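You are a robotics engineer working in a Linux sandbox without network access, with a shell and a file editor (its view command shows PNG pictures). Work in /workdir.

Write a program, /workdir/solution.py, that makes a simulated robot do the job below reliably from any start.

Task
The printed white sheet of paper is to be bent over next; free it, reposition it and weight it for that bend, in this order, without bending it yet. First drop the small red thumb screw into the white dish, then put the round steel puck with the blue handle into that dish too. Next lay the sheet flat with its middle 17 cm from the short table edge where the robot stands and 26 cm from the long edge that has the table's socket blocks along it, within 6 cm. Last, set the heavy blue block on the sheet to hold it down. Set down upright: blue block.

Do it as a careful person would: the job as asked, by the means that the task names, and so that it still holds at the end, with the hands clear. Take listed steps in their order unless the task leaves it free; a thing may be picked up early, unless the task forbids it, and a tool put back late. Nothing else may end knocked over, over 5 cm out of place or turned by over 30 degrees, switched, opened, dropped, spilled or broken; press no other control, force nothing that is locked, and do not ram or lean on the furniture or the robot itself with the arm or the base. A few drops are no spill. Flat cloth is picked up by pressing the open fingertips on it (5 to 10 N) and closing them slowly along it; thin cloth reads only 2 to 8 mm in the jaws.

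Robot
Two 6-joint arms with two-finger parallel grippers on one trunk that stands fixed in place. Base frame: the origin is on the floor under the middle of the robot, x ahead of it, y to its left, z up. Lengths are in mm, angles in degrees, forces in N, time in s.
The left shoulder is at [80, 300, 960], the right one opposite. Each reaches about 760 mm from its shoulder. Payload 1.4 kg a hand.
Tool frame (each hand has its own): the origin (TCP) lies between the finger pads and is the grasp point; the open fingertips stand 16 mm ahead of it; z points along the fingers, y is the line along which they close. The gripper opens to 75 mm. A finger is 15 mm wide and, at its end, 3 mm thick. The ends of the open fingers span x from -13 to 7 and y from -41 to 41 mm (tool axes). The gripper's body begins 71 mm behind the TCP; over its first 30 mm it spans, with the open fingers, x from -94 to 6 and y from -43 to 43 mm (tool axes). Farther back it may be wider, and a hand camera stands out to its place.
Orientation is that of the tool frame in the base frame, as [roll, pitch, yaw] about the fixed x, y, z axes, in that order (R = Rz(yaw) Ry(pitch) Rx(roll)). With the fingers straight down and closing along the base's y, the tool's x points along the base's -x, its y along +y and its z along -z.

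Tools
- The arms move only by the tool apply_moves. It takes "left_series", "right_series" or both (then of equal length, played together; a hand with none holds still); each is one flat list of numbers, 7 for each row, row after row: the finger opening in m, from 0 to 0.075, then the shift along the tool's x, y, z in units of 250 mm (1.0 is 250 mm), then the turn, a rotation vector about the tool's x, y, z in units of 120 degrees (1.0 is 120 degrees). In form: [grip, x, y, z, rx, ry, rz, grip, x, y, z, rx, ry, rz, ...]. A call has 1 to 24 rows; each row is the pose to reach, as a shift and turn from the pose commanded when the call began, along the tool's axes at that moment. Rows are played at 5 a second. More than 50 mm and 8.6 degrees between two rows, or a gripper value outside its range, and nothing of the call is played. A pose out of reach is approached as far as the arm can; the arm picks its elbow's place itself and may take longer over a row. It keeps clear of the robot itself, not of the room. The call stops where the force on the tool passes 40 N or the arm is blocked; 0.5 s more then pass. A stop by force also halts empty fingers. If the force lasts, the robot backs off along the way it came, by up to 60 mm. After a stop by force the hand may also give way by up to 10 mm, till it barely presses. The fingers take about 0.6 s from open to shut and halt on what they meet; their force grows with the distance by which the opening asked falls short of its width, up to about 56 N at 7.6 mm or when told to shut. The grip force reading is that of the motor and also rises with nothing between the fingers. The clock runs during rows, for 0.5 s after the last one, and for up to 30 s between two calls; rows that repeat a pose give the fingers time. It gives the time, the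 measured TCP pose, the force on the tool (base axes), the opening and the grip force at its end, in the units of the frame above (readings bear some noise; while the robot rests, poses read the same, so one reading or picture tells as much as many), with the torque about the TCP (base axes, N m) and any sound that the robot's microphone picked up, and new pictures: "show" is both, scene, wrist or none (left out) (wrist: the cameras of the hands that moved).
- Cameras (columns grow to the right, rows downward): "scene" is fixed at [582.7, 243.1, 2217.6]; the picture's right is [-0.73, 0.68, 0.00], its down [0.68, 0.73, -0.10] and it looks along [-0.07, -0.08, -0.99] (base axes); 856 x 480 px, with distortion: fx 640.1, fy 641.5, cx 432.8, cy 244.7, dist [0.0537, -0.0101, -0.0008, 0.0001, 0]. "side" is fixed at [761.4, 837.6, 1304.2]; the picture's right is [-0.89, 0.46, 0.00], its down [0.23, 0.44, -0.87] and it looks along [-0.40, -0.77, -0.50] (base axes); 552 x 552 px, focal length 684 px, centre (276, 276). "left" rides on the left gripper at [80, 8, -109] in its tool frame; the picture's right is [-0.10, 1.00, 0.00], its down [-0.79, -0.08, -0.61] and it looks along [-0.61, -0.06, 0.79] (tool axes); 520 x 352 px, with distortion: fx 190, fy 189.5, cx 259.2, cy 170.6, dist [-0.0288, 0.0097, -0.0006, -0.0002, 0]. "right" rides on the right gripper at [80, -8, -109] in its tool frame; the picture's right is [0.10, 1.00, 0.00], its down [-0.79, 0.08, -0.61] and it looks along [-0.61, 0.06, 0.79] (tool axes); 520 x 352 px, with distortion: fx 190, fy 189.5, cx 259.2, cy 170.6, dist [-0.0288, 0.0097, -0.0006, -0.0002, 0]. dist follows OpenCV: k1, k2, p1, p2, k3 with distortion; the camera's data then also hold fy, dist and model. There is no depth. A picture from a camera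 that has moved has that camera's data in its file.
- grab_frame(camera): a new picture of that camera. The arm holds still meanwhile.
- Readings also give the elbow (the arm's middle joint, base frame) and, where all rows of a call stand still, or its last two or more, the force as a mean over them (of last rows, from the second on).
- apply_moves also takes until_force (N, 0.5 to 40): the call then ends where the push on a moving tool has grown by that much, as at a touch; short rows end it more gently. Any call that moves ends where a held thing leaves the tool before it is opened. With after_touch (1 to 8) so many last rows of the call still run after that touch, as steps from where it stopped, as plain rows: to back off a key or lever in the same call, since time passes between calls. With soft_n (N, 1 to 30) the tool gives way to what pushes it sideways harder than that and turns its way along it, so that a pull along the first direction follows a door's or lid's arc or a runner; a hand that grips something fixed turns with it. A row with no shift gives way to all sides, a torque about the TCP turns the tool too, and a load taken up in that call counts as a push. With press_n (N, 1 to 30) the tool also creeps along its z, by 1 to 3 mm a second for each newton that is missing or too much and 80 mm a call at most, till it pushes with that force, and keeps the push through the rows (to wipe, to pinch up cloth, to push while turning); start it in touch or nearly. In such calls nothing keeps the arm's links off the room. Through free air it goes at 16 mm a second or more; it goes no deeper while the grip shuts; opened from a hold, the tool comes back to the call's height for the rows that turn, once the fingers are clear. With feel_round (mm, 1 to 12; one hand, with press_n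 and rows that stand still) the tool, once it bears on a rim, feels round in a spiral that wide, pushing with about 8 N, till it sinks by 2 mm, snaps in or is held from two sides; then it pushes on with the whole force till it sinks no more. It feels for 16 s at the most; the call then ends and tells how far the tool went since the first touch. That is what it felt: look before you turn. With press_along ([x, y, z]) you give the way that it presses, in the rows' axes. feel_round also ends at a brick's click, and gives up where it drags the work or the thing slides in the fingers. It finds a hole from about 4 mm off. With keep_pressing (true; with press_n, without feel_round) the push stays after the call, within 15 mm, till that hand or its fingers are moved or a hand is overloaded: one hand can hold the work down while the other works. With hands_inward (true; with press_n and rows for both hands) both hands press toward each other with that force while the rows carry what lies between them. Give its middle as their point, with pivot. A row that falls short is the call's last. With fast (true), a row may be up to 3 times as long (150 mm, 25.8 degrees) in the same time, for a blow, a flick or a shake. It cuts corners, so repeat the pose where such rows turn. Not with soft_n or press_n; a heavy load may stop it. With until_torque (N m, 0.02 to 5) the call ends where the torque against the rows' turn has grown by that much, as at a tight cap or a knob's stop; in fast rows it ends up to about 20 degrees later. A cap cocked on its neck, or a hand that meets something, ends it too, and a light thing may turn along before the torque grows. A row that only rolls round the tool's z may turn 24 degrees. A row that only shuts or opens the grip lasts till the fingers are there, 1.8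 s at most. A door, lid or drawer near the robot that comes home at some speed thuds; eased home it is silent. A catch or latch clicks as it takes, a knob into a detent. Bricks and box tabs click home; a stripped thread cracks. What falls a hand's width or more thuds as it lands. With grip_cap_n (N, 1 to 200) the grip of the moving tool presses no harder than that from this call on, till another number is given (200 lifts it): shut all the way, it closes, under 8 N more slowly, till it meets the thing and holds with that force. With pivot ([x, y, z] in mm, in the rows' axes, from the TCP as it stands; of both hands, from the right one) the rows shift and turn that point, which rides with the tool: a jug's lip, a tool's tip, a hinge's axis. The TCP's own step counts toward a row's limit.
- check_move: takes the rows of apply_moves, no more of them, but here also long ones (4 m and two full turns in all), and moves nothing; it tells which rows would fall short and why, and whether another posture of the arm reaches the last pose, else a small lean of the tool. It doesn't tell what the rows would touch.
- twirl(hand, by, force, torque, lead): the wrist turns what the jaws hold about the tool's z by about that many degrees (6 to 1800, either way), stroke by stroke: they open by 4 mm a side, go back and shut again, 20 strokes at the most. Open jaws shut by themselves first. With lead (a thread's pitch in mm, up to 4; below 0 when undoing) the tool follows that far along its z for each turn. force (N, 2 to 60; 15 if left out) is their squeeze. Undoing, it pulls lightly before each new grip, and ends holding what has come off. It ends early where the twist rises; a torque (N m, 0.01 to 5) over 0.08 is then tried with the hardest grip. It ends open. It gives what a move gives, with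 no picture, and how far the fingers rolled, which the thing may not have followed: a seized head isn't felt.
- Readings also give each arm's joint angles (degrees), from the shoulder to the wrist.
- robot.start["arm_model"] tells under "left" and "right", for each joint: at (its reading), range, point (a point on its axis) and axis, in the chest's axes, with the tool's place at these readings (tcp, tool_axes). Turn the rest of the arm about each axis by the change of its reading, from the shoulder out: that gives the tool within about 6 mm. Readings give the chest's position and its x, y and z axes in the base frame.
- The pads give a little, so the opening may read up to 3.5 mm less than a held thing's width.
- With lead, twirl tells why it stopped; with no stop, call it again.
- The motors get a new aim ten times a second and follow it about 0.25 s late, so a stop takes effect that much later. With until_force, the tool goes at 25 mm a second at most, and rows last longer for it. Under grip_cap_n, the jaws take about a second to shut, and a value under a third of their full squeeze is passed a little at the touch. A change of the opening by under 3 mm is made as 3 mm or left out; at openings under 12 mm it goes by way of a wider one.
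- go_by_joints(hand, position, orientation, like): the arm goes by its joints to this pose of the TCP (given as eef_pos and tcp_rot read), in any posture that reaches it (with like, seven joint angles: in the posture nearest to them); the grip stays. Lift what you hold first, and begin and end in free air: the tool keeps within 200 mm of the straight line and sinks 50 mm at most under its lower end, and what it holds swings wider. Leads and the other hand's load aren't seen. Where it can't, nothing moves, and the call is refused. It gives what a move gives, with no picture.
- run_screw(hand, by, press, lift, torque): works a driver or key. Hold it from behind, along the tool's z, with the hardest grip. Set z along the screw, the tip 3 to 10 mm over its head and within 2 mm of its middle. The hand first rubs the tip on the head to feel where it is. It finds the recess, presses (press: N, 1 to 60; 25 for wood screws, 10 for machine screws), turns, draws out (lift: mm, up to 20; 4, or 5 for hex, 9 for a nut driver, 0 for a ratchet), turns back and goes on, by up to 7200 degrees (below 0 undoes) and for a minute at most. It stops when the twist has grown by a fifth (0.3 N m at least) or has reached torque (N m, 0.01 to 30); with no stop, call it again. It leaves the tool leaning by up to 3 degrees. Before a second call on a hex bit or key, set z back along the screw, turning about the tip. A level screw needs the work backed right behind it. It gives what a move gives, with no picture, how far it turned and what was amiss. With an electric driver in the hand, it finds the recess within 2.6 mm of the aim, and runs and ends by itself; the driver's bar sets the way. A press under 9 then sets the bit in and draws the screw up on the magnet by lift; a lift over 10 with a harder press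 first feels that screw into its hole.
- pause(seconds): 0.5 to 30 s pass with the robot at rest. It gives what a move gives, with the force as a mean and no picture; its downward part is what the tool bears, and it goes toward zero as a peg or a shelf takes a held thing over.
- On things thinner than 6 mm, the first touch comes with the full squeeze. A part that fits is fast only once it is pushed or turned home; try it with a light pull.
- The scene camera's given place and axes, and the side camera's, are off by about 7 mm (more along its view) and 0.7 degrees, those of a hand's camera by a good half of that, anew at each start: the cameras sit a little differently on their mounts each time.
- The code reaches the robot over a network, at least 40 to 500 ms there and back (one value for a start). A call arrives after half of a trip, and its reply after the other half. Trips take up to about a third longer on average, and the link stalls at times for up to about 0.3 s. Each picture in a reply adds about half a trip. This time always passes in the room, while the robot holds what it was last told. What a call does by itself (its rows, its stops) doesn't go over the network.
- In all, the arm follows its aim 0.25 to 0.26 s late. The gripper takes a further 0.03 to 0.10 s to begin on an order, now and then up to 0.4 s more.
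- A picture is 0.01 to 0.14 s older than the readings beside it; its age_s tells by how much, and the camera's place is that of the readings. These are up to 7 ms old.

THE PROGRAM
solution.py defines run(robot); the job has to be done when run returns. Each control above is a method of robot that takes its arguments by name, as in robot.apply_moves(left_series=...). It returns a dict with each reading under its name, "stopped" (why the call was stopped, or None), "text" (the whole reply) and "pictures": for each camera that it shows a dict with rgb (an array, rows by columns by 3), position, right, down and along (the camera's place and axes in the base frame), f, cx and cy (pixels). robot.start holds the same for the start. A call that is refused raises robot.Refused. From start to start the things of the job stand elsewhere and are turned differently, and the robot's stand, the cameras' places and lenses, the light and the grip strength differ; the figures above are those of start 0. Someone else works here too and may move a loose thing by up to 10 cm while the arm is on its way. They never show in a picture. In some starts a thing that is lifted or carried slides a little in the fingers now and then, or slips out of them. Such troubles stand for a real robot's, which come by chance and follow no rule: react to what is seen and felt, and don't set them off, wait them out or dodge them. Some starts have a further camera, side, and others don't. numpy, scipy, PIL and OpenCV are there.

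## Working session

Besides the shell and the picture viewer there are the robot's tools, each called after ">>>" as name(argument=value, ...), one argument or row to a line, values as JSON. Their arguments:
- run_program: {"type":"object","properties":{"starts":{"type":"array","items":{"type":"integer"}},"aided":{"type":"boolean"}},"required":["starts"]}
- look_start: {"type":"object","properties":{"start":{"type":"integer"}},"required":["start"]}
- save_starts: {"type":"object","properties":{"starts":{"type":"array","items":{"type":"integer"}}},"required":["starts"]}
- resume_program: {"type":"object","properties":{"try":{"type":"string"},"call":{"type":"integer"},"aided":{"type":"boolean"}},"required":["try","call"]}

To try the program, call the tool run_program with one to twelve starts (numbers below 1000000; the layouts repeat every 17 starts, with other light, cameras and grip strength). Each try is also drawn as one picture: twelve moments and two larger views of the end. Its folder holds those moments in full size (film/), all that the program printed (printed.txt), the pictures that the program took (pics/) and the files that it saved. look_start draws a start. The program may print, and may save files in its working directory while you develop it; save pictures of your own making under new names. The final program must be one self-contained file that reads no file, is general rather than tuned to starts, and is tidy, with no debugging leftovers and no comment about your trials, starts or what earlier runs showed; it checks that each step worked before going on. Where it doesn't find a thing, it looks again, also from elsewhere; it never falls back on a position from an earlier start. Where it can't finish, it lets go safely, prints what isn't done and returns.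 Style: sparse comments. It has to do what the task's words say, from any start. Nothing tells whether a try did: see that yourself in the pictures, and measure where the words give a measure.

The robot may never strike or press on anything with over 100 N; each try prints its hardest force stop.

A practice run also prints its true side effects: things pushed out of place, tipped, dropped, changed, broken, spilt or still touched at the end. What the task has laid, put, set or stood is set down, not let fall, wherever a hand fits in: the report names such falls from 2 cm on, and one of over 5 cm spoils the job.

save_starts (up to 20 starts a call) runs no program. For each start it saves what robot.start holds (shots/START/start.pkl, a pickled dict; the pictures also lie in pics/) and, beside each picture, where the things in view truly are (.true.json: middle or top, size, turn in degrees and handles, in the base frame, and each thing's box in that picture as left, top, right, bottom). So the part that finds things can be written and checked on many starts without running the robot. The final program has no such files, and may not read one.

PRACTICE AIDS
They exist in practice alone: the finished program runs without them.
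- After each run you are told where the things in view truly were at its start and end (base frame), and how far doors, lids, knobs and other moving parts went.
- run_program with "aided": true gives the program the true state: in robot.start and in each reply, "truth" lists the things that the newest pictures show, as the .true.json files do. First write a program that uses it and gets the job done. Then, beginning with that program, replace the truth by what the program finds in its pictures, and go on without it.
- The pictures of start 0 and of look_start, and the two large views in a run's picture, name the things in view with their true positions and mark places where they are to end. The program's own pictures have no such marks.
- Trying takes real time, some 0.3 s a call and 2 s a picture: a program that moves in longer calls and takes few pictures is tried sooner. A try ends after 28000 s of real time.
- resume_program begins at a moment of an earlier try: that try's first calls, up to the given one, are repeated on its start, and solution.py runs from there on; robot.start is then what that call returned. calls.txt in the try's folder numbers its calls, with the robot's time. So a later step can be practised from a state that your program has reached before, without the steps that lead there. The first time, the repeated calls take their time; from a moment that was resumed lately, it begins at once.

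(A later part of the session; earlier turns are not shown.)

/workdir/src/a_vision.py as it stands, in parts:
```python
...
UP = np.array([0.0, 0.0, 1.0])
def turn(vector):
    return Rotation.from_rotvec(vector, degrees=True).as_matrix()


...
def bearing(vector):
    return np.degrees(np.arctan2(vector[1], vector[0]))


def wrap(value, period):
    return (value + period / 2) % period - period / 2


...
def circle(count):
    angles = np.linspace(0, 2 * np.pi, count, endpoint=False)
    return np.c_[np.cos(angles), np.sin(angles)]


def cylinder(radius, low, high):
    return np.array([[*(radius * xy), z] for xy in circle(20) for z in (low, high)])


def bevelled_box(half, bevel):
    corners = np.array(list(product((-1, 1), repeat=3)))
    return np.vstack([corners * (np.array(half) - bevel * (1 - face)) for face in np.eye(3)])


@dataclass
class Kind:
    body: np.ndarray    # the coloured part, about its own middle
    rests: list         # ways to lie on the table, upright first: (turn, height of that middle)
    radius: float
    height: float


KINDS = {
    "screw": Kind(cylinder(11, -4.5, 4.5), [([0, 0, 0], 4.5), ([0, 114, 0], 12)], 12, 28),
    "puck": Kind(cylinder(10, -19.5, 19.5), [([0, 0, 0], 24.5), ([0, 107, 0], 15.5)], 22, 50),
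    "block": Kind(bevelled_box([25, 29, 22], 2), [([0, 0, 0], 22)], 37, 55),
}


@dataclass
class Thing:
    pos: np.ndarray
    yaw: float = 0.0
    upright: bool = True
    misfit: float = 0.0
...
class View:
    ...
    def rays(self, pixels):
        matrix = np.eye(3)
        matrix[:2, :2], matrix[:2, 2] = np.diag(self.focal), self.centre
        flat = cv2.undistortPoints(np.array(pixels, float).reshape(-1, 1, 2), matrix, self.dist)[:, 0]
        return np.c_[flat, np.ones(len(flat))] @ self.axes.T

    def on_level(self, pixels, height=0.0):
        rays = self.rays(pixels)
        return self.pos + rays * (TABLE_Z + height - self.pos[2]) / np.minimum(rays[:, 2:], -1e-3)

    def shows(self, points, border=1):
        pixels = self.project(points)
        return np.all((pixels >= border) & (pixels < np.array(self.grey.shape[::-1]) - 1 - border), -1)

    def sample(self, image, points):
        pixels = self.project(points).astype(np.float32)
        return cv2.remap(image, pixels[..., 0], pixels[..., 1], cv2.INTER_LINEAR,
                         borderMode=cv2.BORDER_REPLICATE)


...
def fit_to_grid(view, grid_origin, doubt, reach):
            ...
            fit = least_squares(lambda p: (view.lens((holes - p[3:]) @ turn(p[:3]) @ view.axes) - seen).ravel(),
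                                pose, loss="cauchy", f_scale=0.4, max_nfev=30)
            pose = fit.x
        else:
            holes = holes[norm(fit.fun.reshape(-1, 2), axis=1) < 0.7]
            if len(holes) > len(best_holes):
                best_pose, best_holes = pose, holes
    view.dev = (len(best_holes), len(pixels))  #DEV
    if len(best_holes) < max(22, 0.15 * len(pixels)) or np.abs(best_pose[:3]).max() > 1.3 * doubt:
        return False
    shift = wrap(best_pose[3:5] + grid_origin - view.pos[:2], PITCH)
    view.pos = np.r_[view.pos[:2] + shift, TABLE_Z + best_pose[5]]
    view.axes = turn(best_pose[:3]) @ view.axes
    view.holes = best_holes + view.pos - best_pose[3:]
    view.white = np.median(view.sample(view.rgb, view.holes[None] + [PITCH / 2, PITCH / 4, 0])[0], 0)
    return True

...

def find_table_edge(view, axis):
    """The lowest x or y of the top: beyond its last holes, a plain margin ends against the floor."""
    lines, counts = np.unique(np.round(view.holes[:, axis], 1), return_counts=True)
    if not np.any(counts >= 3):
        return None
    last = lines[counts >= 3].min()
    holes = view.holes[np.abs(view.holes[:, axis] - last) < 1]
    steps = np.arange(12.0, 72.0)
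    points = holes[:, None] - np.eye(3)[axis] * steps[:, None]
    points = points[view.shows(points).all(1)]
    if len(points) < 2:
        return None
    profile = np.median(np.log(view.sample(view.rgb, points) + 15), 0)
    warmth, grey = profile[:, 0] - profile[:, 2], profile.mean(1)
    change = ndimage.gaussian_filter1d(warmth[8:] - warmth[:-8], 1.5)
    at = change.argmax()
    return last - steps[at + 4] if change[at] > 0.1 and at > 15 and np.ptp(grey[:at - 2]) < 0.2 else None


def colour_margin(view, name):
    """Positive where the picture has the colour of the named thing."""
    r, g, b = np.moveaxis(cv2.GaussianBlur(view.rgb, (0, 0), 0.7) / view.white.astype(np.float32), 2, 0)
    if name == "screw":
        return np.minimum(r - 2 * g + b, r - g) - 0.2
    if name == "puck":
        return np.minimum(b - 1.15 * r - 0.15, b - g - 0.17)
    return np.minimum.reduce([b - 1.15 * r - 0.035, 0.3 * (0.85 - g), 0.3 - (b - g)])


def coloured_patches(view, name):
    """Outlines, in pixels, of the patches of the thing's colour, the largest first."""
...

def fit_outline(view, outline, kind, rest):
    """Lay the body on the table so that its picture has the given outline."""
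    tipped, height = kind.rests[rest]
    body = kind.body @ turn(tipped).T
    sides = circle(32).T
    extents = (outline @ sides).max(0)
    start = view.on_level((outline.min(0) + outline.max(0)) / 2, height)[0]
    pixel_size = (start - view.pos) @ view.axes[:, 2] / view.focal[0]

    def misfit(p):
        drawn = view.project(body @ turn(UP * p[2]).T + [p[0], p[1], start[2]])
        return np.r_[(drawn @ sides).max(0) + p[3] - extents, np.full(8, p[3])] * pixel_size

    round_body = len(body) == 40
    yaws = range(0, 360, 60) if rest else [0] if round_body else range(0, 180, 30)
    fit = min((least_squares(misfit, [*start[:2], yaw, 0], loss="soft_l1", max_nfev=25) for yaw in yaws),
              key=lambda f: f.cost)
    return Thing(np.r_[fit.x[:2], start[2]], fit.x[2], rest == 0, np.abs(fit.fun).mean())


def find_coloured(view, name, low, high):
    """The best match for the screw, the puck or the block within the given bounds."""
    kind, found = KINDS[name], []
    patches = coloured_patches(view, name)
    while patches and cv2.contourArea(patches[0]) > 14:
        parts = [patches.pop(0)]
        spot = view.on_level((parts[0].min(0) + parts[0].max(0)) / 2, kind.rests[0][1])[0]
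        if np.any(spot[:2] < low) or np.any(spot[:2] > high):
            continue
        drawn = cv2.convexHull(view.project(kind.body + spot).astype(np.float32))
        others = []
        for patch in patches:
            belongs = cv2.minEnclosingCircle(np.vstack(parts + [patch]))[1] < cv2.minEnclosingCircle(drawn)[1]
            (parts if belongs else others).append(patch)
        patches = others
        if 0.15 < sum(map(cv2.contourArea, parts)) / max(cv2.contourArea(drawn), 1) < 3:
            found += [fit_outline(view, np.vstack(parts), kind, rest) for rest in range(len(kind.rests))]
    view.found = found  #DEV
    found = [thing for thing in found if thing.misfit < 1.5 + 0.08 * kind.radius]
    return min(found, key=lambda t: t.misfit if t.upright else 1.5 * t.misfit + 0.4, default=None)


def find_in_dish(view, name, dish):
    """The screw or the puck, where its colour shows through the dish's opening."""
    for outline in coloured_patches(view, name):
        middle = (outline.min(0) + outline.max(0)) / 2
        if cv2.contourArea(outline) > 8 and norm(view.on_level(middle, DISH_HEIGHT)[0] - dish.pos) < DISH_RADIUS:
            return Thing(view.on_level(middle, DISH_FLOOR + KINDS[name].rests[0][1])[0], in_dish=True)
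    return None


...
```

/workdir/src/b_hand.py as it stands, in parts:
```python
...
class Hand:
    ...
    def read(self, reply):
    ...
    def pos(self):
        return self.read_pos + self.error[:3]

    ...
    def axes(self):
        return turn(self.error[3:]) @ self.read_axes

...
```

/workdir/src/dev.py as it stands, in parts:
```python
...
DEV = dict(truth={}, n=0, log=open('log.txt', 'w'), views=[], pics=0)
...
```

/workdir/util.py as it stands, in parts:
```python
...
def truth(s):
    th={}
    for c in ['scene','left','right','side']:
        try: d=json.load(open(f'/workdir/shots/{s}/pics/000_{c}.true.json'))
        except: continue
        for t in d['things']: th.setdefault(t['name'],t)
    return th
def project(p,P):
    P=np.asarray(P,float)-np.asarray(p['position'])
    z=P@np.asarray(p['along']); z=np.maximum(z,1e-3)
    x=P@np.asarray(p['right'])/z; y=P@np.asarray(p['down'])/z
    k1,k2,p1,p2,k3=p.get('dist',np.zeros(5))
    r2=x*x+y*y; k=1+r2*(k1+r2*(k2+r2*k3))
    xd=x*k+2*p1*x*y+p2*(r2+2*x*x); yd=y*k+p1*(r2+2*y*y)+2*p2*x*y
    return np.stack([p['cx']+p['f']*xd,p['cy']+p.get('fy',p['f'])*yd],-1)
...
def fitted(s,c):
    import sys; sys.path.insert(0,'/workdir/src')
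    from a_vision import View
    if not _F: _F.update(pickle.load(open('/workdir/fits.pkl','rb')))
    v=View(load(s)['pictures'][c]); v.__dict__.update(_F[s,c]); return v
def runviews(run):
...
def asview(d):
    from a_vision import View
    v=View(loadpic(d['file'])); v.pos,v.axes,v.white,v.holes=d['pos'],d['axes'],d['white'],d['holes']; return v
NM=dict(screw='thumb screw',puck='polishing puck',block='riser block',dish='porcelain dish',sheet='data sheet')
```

View /workdir/view/o.png

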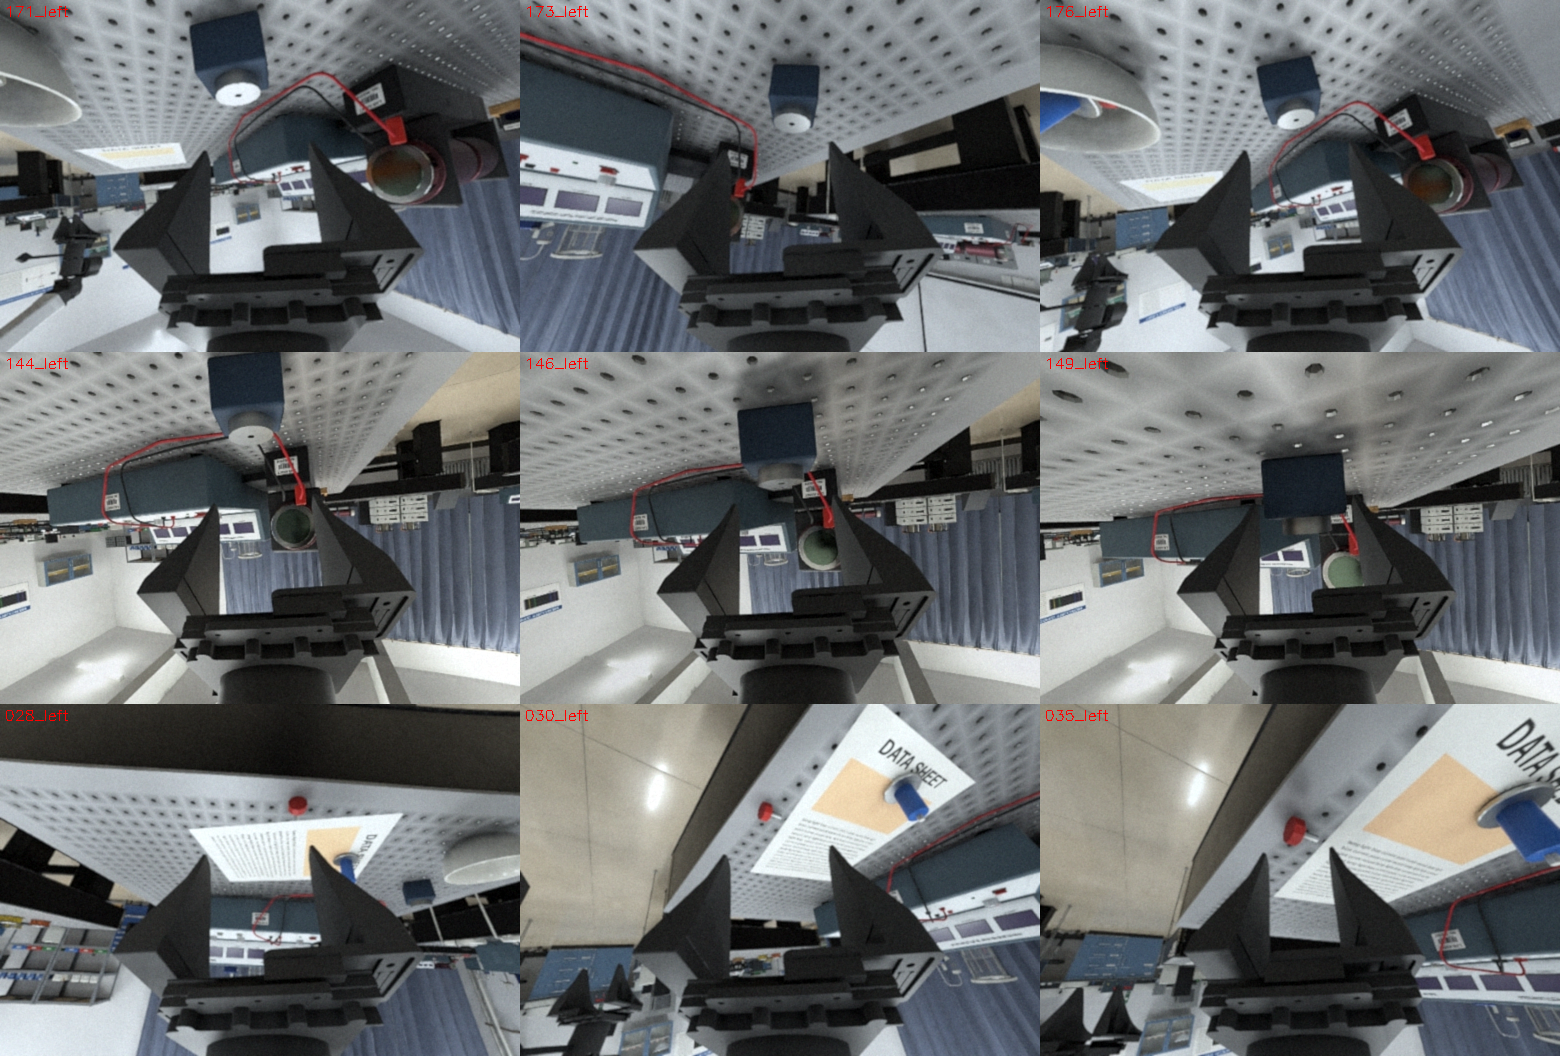

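```bash
cd /workdir && cat > t11.py <<'E'
# crops with mask outline (red) and true model (green): t11.py name run:p,p ...
from util import *
import sys; sys.path.insert(0,'src')
from a_vision import *
name=sys.argv[1]; ims=[]
for a in sys.argv[2:]:
    run,ps=a.split(':'); D={d['pic']:d for d in runviews(run)}
    for p in ps.split(','):
        d=D[int(p)]; v=asview(d); T=d['truth'][NM[name]]; k=KINDS[name]
        c=np.r_[T['centre'][:2],800+k.rests[0][1]]; P=v.project(k.body@turn(UP*T['yaw']).T+c)
        m=P.mean(0); h=np.ptp(P,axis=0).max()*0.85+3; z=150/h
        M=np.array([[z,0,150-m[0]*z],[0,z,150-m[1]*z]])
        im=cv2.warpAffine(np.clip(v.rgb[...,::-1]*1.4,0,255).astype(np.uint8),M,(300,300),flags=cv2.INTER_CUBIC)
        for o in coloured_patches(v,name): cv2.polylines(im,[np.int32((o-m)*z+150)],True,(0,0,255),1)
        cv2.polylines(im,[cv2.convexHull(np.int32((P-m)*z+150))],True,(0,255,0),1)
        cv2.putText(im,run[:3]+run[9:]+':'+p,(3,14),0,.5,(0,255,255)); ims.append(im)
while len(ims)%5: ims.append(ims[0]*0)
cv2.imwrite('view/o.png',np.vstack([np.hstack(ims[i:i+5]) for i in range(0,len(ims),5)]))
E
python3 t11.py block 008_start4:44,45,46,47,48 008_start5:3,31,32,33,4 && cp view/o.png view/a.png && python3 t11.py puck 008_start4:3,16,36,37,39 008_start5:4,12,13,14,15 && python3 -c "
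import cv2,numpy as np; cv2.imwrite('view/o.png',np.vstack([cv2.imread('view/a.png'),cv2.imread('view/o.png')]))"
```

```text
(no output)
```

View /workdir/view/o.png

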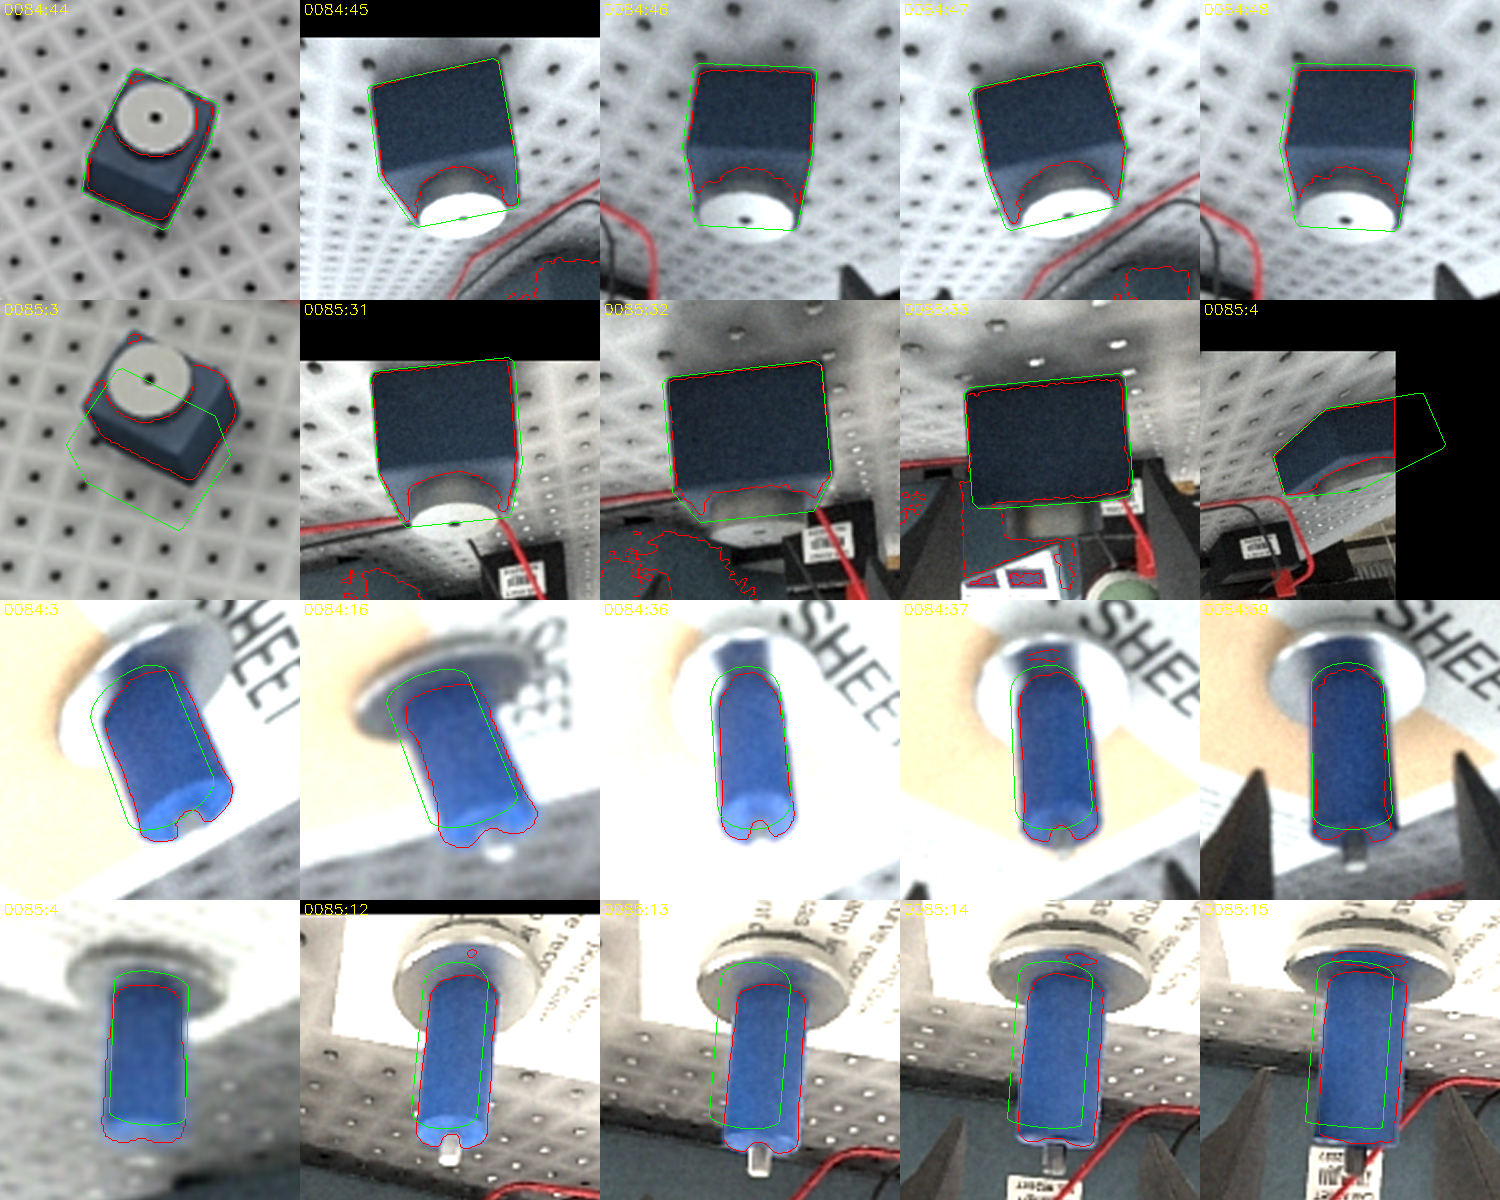

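```bash
cd /workdir && python3 - <<'E'
s=open('src/a_vision.py').read()
def rep(a,b):
    global s
    assert s.count(a)==1,(a,s.count(a)); s=s.replace(a,b)
def between(a,b,new):
    global s
    s=s[:s.index(a)]+new+s[s.index(b):]
between('@dataclass\nclass Kind','@dataclass\nclass Thing','''@dataclass
class Kind:
    body: np.ndarray    # the coloured part, about its own middle
    rests: list         # ways to lie on the table, upright first: (lean, height of that middle)
    radius: float
    height: float
    round: bool = True

    def points(self, pos, yaw, upright):
        return self.body @ (turn(UP * yaw) @ turn([0, self.rests[not upright][0], 0])).T + pos


KINDS = {
    "screw": Kind(cylinder(11, -4.5, 4.5), [(0, 4.5), (97, 11.5)], 12, 28),
    "puck": Kind(cylinder(10, -19.5, 19.5), [(0, 27), (106, 15.5)], 22, 52),
    "block": Kind(bevelled_box([25, 29, 22], 2), [(0, 22)], 37, 55, round=False),
}


''')
between('def fit_outline','def find_coloured','''def fit_outline(view, outline, kind, upright):
    """Lay the body on the table so that its picture has the given outline."""
    sides = circle(32).T
    extents = (outline @ sides).max(0)
    start = view.on_level((outline.min(0) + outline.max(0)) / 2, kind.rests[not upright][1])[0]
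    pixel_size = (start - view.pos) @ view.axes[:, 2] / view.focal[0]
    upward = view.project(start + UP) - view.project(start)
    # The disc on top of the block hides its far corners.
    weights = np.where(kind.round | (upward @ sides < 0.25 * norm(upward)), 1, 0.15)

    def misfit(p):
        drawn = view.project(kind.points([p[0], p[1], start[2]], p[2], upright))
        return np.r_[((drawn @ sides).max(0) + p[3] - extents) * weights, np.full(8, p[3])] * pixel_size

    yaws = range(0, 360, 60) if not upright else [0] if kind.round else range(0, 180, 30)
    fit = min((least_squares(misfit, [*start[:2], yaw, 0], loss="soft_l1", max_nfev=25) for yaw in yaws),
              key=lambda f: f.cost)
    return Thing(np.r_[fit.x[:2], start[2]], fit.x[2], upright, np.abs(fit.fun).mean())


''')
rep("[fit_outline(view, np.vstack(parts), kind, rest) for rest in range(len(kind.rests))]","[fit_outline(view, np.vstack(parts), kind, not lean) for lean, _ in kind.rests]")
rep('''def find_in_dish(''','''def direction_to(view, name, thing, slack=20):
    """The direction in which the thing's expected silhouette is best filled by its colour."""
    drawn = view.project(KINDS[name].points(thing.pos, thing.yaw, thing.upright))
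    if not view.shows(thing.pos):
        return None
    corner = np.floor(drawn.min(0))
    size = np.ceil(drawn.max(0) - corner).astype(int) + 1
    silhouette = np.zeros(size[::-1], np.float32)
    cv2.fillConvexPoly(silhouette, cv2.convexHull(np.round(drawn - corner).astype(np.int32)), 1)
    mask = (colour_margin(view, name) > 0).astype(np.float32)
    window = cv2.warpAffine(mask, np.c_[np.eye(2), slack - corner], tuple(size + 2 * slack))
    filled = cv2.matchTemplate(window, silhouette, cv2.TM_CCORR) / silhouette.sum()
    view.dev = filled.max()  #DEV
    if filled.max() < 0.45:
        return None
    shift = np.argwhere(filled > filled.max() - 0.02).mean(0)[::-1] - slack
    ray = view.rays(view.project(thing.pos) + shift)[0]
    return ray / norm(ray)


def find_in_dish(''')
between('def find_table_edge','def colour_margin','''def find_table_edge(view, axis, sign):
    """The x or y at which the top ends: beyond its last holes, a plain margin meets the warmer floor."""
    places = sign * view.holes[:, axis]
    lines, counts = np.unique(np.round(places, 1), return_counts=True)
    if not np.any(counts >= 3):
        return None
    last = lines[counts >= 3].max()
    steps = np.arange(12.0, 72.0)
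    points = view.holes[np.abs(places - last) < 1, None] + sign * np.eye(3)[axis] * steps[:, None]
    points = points[view.shows(points).all(1)]
    if len(points) < 2:
        return None
    profile = np.median(np.log(view.sample(view.rgb, points) + 15), 0)
    warmth, grey = profile[:, 0] - profile[:, 2], profile.mean(1)
    change = ndimage.gaussian_filter1d(warmth[8:] - warmth[:-8], 1.5)
    at = change.argmax()
    if change[at] < 0.1 or at < 16 or np.ptp(grey[:at - 2]) > 0.2:
        return None
    return sign * (last + steps[at + 4])


''')
rep("max(22, 0.15 * len(pixels))","13 + 0.045 * len(pixels)")
open('src/a_vision.py','w').write(s)
E
cat > t9.py <<'E'
from util import *
import sys; sys.path.insert(0,'src')
from a_vision import *
np.set_printoptions(precision=0,suppress=True,linewidth=250)
for c,axis in (('scene',1),('left',1),('right',1)):
    r=[]
    for s in range(80):
        e=find_table_edge(fitted(s,c),axis,1); lo=np.array(truth(s)['data sheet']['centre'][:2])-[175,450]
        if e is not None: r.append(e-lo[axis])
    print(c,axis,len(r),np.sort(r))
E
python3 t9.py
cat > ev.py <<'E'
# ev.py name run... : find_coloured errors (radial, lateral) on wrist views
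from util import *
import sys; sys.path.insert(0,'src')
from a_vision import *
np.set_printoptions(precision=1,suppress=True,linewidth=250)
name=sys.argv[1]
for run in sys.argv[2:]:
    run,_,lim=run.partition(':')
    for d in runviews(run):
        if lim and d['pic']>int(lim): break
        T=d['truth'].get(NM[name])
        if d['side']=='scene' or not T or name not in d.get('asked',[]) or not len(d['holes']) or d['load']: continue
        v=asview(d); c=np.array(T['centre'])
        if norm(c-v.pos)>300: continue
        t=find_coloured(v,name,c[:2]-50,c[:2]+50)
        if t is None: print(run,d['pic'],'none'); continue
        u=(c-v.pos)[:2]; u/=norm(u); e=(t.pos-c)[:2]; direction_to(v,name,t)
        print(run,d['pic'],'h%.0f'%(v.pos[2]-800),np.array([e@u,u[0]*e[1]-u[1]*e[0]]),'yaw %.0f'%wrap(t.yaw-T['yaw'],180),t.upright,'tilt',T['tilt'],[round(float(f.misfit),2) for f in v.found],'fill %.2f'%v.dev)
E
for n in puck block screw; do echo $n; python3 ev.py $n 008_start4:50 008_start5:34; done
```

```text
scene 1 68 [935. 960. 960. 960. 960. 960. 960. 960. 960. 960. 960. 960. 960. 960. 960. 960. 960. 960. 960. 960. 960. 960. 960. 960. 960. 960. 960. 960. 960. 960. 960. 960. 960. 960. 960. 960. 960. 960. 960. 960. 960. 960. 960. 960. 960. 960. 961. 961. 961.
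 961. 961. 961. 961. 961. 961. 961. 961. 961. 961. 961. 961. 961. 961. 961. 961. 961. 961. 984.]
left 1 73 [936. 960. 961. 961. 961. 961. 961. 961. 961. 961. 961. 961. 961. 961. 961. 961. 961. 961. 961. 961. 961. 961. 961. 961. 961. 961. 961. 961. 961. 961. 961. 961. 961. 961. 961. 961. 961. 961. 961. 961. 961. 961. 961. 961. 961. 961. 961. 961. 961.
 961. 961. 961. 961. 961. 961. 961. 961. 961. 961. 961. 961. 961. 961. 961. 961. 961. 961. 961. 962. 962. 962. 962. 962.]
right 1 0 []
puck
008_start4 3 h174 [3.5 2.4] yaw -0 True tilt 0 [0.41, 1.17] fill 0.94
008_start4 10 h188 [4.9 2.5] yaw 10 True tilt 0 [0.38, 1.25] fill 0.90
008_start4 17 h188 [6.2 2.5] yaw 14 True tilt 0 [0.27, 1.14] fill 0.88
008_start4 29 h189 [5.3 1.3] yaw -3 True tilt 0 [0.32, 1.24] fill 0.93
008_start4 36 h179 [1.6 0.6] yaw 42 True tilt 0 [0.52, 1.03] fill 0.85
008_start4 37 h141 [1.8 1.5] yaw -12 True tilt 0 [0.42, 1.3] fill 0.91
008_start4 38 h107 [3. 2.] yaw 7 True tilt 0 [0.84, 2.37] fill 0.89
008_start5 12 h125 [4.3 2.7] yaw -81 True tilt 0 [0.68, 2.11] fill 0.99
008_start5 18 h169 [ 2.1 -1.2] yaw -88 True tilt 0 [0.51, 1.15] fill 0.91
008_start5 19 h142 [ 2.8 -1. ] yaw 82 True tilt 0 [0.44, 1.43] fill 0.88
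008_start5 20 h118 [7.5 0.9] yaw -80 True tilt 0 [0.83, 2.16] fill 0.87
008_start5 21 h112 [ 2.6 -0.9] yaw 83 True tilt 0 [0.34, 1.72] fill 0.90
008_start5 22 h105 [3.4 0.8] yaw -59 True tilt 0 [1.34, 1.62] fill 0.55
008_start5 23 h114 [ 3.1 -0.5] yaw 83 True tilt 0 [0.32, 1.66] fill 0.84
008_start5 24 h111 [ 4.  -0.6] yaw 81 True tilt 0 [0.4, 1.8] fill 0.90
008_start5 25 h101 [ 3.3 -0.4] yaw 86 True tilt 0 [0.41, 1.93] fill 0.80
block
008_start4 45 h139 [0.6 1.4] yaw 1 True tilt 0 [0.41] fill 0.76
008_start4 46 h167 [3.2 1.1] yaw 1 True tilt 0 [0.83] fill 0.65
008_start4 47 h152 [2.2 1.1] yaw 1 True tilt 0 [0.53] fill 0.73
008_start4 48 h165 [2.9 1. ] yaw -0 True tilt 0 [0.73] fill 0.66
008_start4 49 h153 [1.9 1.2] yaw 2 True tilt 0 [0.51] fill 0.72
008_start4 50 h165 [3.3 0.8] yaw 0 True tilt 0 [0.82] fill 0.65
008_start5 31 h126 [ 1.2 -0.3] yaw 1 True tilt 0 [0.46] fill 0.75
008_start5 32 h86 [2.  0.9] yaw 0 True tilt 0 [0.29] fill 0.82
screw
008_start4 3 h174 [0.3 1.3] yaw 47 True tilt 0 [0.25, 0.4] fill 0.85
008_start4 4 h135 [0.4 1.4] yaw 49 True tilt 0 [0.26, 0.47] fill 0.85
008_start4 9 h179 [-0.5  2.9] yaw 79 True tilt 90 [0.17, 0.22] fill 0.94
008_start4 10 h188 [-5.6 -5.8] yaw 89 False tilt 90 [0.86, 0.24] fill 0.85
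008_start4 11 h151 [-5.5 -6.2] yaw 89 False tilt 90 [0.96, 0.26] fill 0.88
008_start4 16 h186 [-2.5  2.5] yaw -70 True tilt 90 [0.19, 0.19] fill 0.95
008_start4 17 h188 [-1.4 -3.1] yaw -75 True tilt 90 [0.42, 0.21] fill 0.91
008_start4 18 h151 [-1.3 -3.5] yaw -73 True tilt 90 [0.52, 0.22] fill 0.92
008_start4 23 h190 [-3.   1.6] yaw -56 True tilt 90 [0.33, 0.22] fill 0.93
008_start4 24 h149 [-2.1 -1. ] yaw -51 True tilt 90 [0.28, 0.2] fill 0.98
008_start4 29 h189 [-4.2  1.1] yaw -41 True tilt 90 [0.27, 0.21] fill 0.91
008_start4 30 h150 [-2.9  0.5] yaw -32 True tilt 90 [0.22, 0.2] fill 1.00
008_start5 4 h155 [-0.6  0.9] yaw -32 True tilt 0 [0.2, 0.36] fill 0.86
008_start5 5 h132 [-0.9 -0.8] yaw -35 True tilt 0 [0.16, 0.48] fill 0.85
008_start5 6 h99 [-0.1  0.4] yaw -32 True tilt 0 [0.14, 0.67] fill 0.89
```

```bash
cd /workdir && cat > t12.py <<'E'
from util import *
import sys; sys.path.insert(0,'src')
from a_vision import *
np.set_printoptions(precision=1,suppress=True,linewidth=250)
for run in sys.argv[1:]:
  for side in ('left','right'):
    V=[]
    for d in runviews(run):
        if d['side']==side and len(d['holes'])>30 and not any(norm(d['read'][0]-e['read'][0])<25 and norm(d['read'][1]-e['read'][1])<0.2 for e in V): V.append(d)
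    print(run,side,len(V))
    for d in V:
        R=d['read'][1]; e=d['error']; J=d['jac']
        print('  ',d['pic'],d['read'][0],'hd %.0f tilt %.0f'%(bearing(R[:,1])-90,np.degrees(np.arccos(-R[2,2]))),e,'tool',R.T@e[:3],R.T@e[3:])
    W=np.array([1,1,1,4,4,4.])/2
    for label,f,sp in (('base',lambda d:np.c_[d['jac'],np.eye(6,3)],[20]*3),('tool',lambda d:np.c_[d['jac'],np.r_[d['read'][1],np.zeros((3,3))]],[20]*3),('both',lambda d:np.c_[d['jac'],np.eye(6,3),np.r_[d['read'][1],np.zeros((3,3))]],[20]*6)):
        A=np.vstack([f(d)*W[:,None] for d in V]+[np.diag(1/np.array([1.5,1.5,1.5,2.5,5,3,3]+sp))]); B=np.concatenate([d['error']*W for d in V]+[np.zeros(7+len(sp))])
        x=np.linalg.lstsq(A,B,rcond=None)[0]; r=np.array([d['error']-f(d)@x for d in V])
        print(label,x,'rms',np.sqrt((r**2).mean(0)),'max',np.abs(r).max(0))
E
python3 t12.py 008_start4 008_start5
```

```text
008_start4 left 14
   0 [400.3 298.9 899.3] hd -1 tilt 0 [ 0.3 -0.4 -0.1  0.7 -6.5  1.6] tool [-0.3 -0.4  0.1] [-0.8 -6.5 -1.6]
   3 [448.  -26.8 919. ] hd -41 tilt 28 [ -6.3 -12.6   9.2  -3.4  -4.7   2. ] tool [ -7.3 -13.8  -6.5] [-1.4 -5.8 -1.6]
   4 [458.  -17.3 870.1] hd -42 tilt 22 [ -6.9 -12.4   7.1  -3.1  -4.7   1.8] tool [ -5.6 -13.9  -5.3] [-1.4 -5.6 -1.3]
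   9 [363.2 -89.6 918.9] hd 6 tilt 24 [ -8.6 -18.7   2.7  -4.3  -4.    1.9] tool [  8.4 -17.7  -6.6] [ 3.4 -3.5 -3.6]
   10 [380.5  -4.8 917.6] hd -48 tilt 20 [ -8.8 -16.6   6.3  -3.7  -4.4   1.7] tool [ -8.6 -17.1  -5.2] [-1.4 -5.6 -1.8]
   16 [357.1 -63.9 918.6] hd -23 tilt 20 [ -8.2 -18.1   5.4  -3.9  -4.    2.2] tool [ -1.4 -20.   -4.9] [ 1.2 -5.3 -2.7]
   23 [362.7 -40.7 919.2] hd -40 tilt 19 [ -7.6 -16.4   5.8  -3.8  -4.2   2.2] tool [ -6.3 -17.5  -3.9] [-0.5 -5.7 -2.1]
   33 [453.5 234.1 906.2] hd -13 tilt 20 [-1.5 -4.1  9.2 -0.6 -6.2  1.8] tool [-2.6 -4.4 -8.8] [-1.3 -6.2 -1.3]
   36 [505.   62.  919.8] hd -28 tilt 26 [-4.2 -9.2 10.6 -2.3 -5.3  2.1] tool [ -5.3 -10.2  -9.1] [-1.4 -5.8 -1.6]
   37 [516.5  68.5 879.8] hd -30 tilt 25 [ -2.8 -10.    8.9  -2.   -5.2   2. ] tool [ -6.1 -10.1  -6.9] [-1.6 -5.6 -1.4]
   38 [526.2  68.7 843.9] hd -30 tilt 23 [-1.7 -9.8  7.7 -2.1 -5.1  1.9] tool [-6.1 -9.4 -5.6] [-1.4 -5.5 -1.4]
   45 [618.5 300.  919.8] hd -58 tilt 46 [ 7.7  0.9  4.   0.7 -4.6  1. ] tool [-5.1  7.  -0.4] [-3.7 -1.8  2.4]
   46 [584.5 234.9 916.2] hd 34 tilt 30 [ 4.6 -4.3  8.5 -0.8 -5.8  1.7] tool [-5.1 -6.9 -6.2] [ 2.7 -4.5 -3.1]
   47 [592.9 310.1 911. ] hd -55 tilt 37 [ 2.8 -0.1  7.8  0.6 -5.4  1.2] tool [-5.9  2.8 -5. ] [-4.6 -2.5  1.7]
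base [  0.9  -0.   -0.    3.6  -9.3   1.3   2.3 -19.2   4.3  17.7] rms [1.9 1.3 1.6 0.3 0.4 0.3] max [5.6 2.1 2.9 0.6 0.9 0.5]
tool [ 1.2 -2.8  0.   4.9 -7.7  1.4  2.6  7.2 -2.3 -6.9] rms [2.3 5.3 2.2 0.3 0.5 0.3] max [ 3.9 13.2  5.7  0.7  1.1  0.5]
both [  0.7   0.1   0.    1.9  -7.7   1.2   2.2 -19.4   3.   17.8   4.2   0.5   5.4] rms [1.8 1.4 1.5 0.3 0.4 0.3] max [4.9 2.6 2.8 0.6 0.8 0.4]
008_start4 right 3
   0 [ 397.9 -303.2  884.2] hd -0 tilt 0 [-0.3  0.4  1.1  1.   0.9  4.1] tool [ 0.3  0.4 -1.1] [-1.1  0.8 -4.1]
   1 [ 444.  -401.6  944.7] hd -19 tilt 13 [-1.4  4.   0.5  0.5  1.3  4.4] tool [ 2.5  3.3 -1.1] [-1.   1.4 -4.3]
   43 [ 500.  -128.2  926.2] hd 6 tilt 20 [-1.1 -3.2 -0.5 -1.3  1.2  4.1] tool [ 1.5 -3.1 -0.1] [-0.3  1.4 -4.2]
base [ 0.  -0.8 -0.   0.3  1.7 -0.9 -4.1  7.   1.  -3.6] rms [0.2 0.8 0.3 0.2 0.2 0.1] max [0.3 1.1 0.4 0.3 0.3 0.2]
tool [-0.2  0.1  0.  -0.   1.2 -1.  -4.4 -3.4  2.8 -0.1] rms [0.7 2.2 0.4 0.2 0.2 0.1] max [1.  3.1 0.6 0.3 0.3 0.2]
both [ 0.1 -0.6 -0.   0.3  1.4 -0.9 -4.1  9.   1.9 -3.3  2.5 -1.4 -1.8] rms [0.1 0.5 0.4 0.2 0.2 0.1] max [0.1 0.7 0.6 0.3 0.3 0.2]
008_start5 left 8
   0 [396.2 298.9 885.2] hd -1 tilt 0 [-0.9  0.  -0.3 -0.3 -2.4  0.1] tool [0.9 0.  0.3] [ 0.3 -2.4 -0.1]
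   4 [575.8 107.5 919.3] hd -19 tilt 38 [-1.3  1.   3.3 -1.1 -2.  -0.3] tool [-0.9  0.5 -3.6] [ 0.5 -2.3  0. ]
   5 [569.1 104.3 878.6] hd -21 tilt 32 [-4.7 -0.2  5.2 -0.5 -1.7  0.2] tool [ 0.8 -1.8 -6.7] [-0.3 -1.8 -0.1]
   9 [498.1 259.6 908.3] hd -6 tilt 34 [-3.6 -1.8  5.6 -0.4 -1.9  0.1] tool [-0.4 -2.1 -6.6] [ 0.1 -1.9 -0.2]
   18 [509.6  20.3 921.4] hd -32 tilt 34 [-4.  -1.3  4.1 -0.8 -1.5  0.3] tool [-0.1 -3.2 -4.9] [-0.3 -1.7 -0.2]
   19 [500.4   7.4 882.1] hd -34 tilt 29 [-3.2 -1.   3.7 -0.7 -1.5  0.5] tool [ 0.1 -2.7 -4.2] [-0.5 -1.6 -0.3]
   31 [687.1 332.2 922.4] hd -15 tilt 52 [-3.   1.3  4.5 -0.4 -2.   0.1] tool [-1.6  0.5 -5.3] [-0.1 -2.1  0.1]
   32 [689.4 326.2 878.7] hd -17 tilt 53 [-4.   2.6  6.7  0.  -1.3  0.7] tool [-2.5  1.4 -7.7] [-0.8 -1.2 -0.1]
base [-0.  -0.2  0.   0.8 -2.3  0.   0.3 -8.3  1.4  2.7] rms [1.1 1.3 1.1 0.3 0.3 0.3] max [2.  2.6 1.7 0.4 0.6 0.5]
tool [-0.  -0.9 -0.   1.7 -2.7  0.   0.3  3.8 -1.1 -5.1] rms [1.2 1.2 1.5 0.3 0.3 0.3] max [2.3 1.7 2.5 0.5 0.6 0.5]
both [-0.1 -0.3  0.   1.1 -2.7 -0.   0.2 -5.1  3.3  3.2  1.7 -3.4 -1.8] rms [1.  1.  1.  0.3 0.3 0.3] max [1.9 1.9 1.6 0.5 0.6 0.5]
008_start5 right 5
   0 [ 397.6 -299.5  884.5] hd 1 tilt 0 [ 4.3 -0.1 -2.4  1.8  0.7  1.5] tool [-4.3 -0.1  2.4] [-1.8  0.7 -1.5]
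   1 [ 440.4 -400.   948.8] hd -16 tilt 13 [-2.1  2.9 -1.1  1.9  0.7  1.9] tool [3.  2.3 0.4] [-2.   1.2 -1.5]
   2 [ 461.1 -341.2  946.8] hd -8 tilt 13 [-2.7 -0.3 -1.   1.7  0.9  1.6] tool [ 2.8 -0.7  0.3] [-1.9  1.1 -1.2]
   12 [ 663.8 -117.8  926.7] hd 15 tilt 56 [-0.6 -1.4 -5.8 -1.5  1.5  2. ] tool [ 5.3 -1.2  2.5] [-1.   1.9 -2. ]
   29 [559.1 -79.5 923.4] hd 12 tilt 37 [-1.8 -4.7 -5.1 -1.   1.5  2.1] tool [ 5.3 -4.1  2.4] [-0.7  1.6 -2. ]
base [ -0.3  -0.2  -0.   -2.4   3.8  -1.7  -1.9   3.4  -1.5 -13.4] rms [1.9 1.2 0.9 0.4 0.4 0.2] max [3.6 1.7 1.1 0.6 0.6 0.3]
tool [-0.6  0.9  0.  -0.5  0.8 -1.8 -2.1 -1.5  0.7 -1.8] rms [2.5 1.8 0.9 0.4 0.4 0.1] max [4.8 2.7 1.7 0.5 0.5 0.2]
both [ -0.4  -0.3   0.   -1.4   2.9  -1.7  -1.9   4.2   5.4 -16.8  -2.7  -5.9  -6.7] rms [0.9 1.3 0.8 0.4 0.4 0.1] max [1.5 2.  1.  0.6 0.5 0.2]
```

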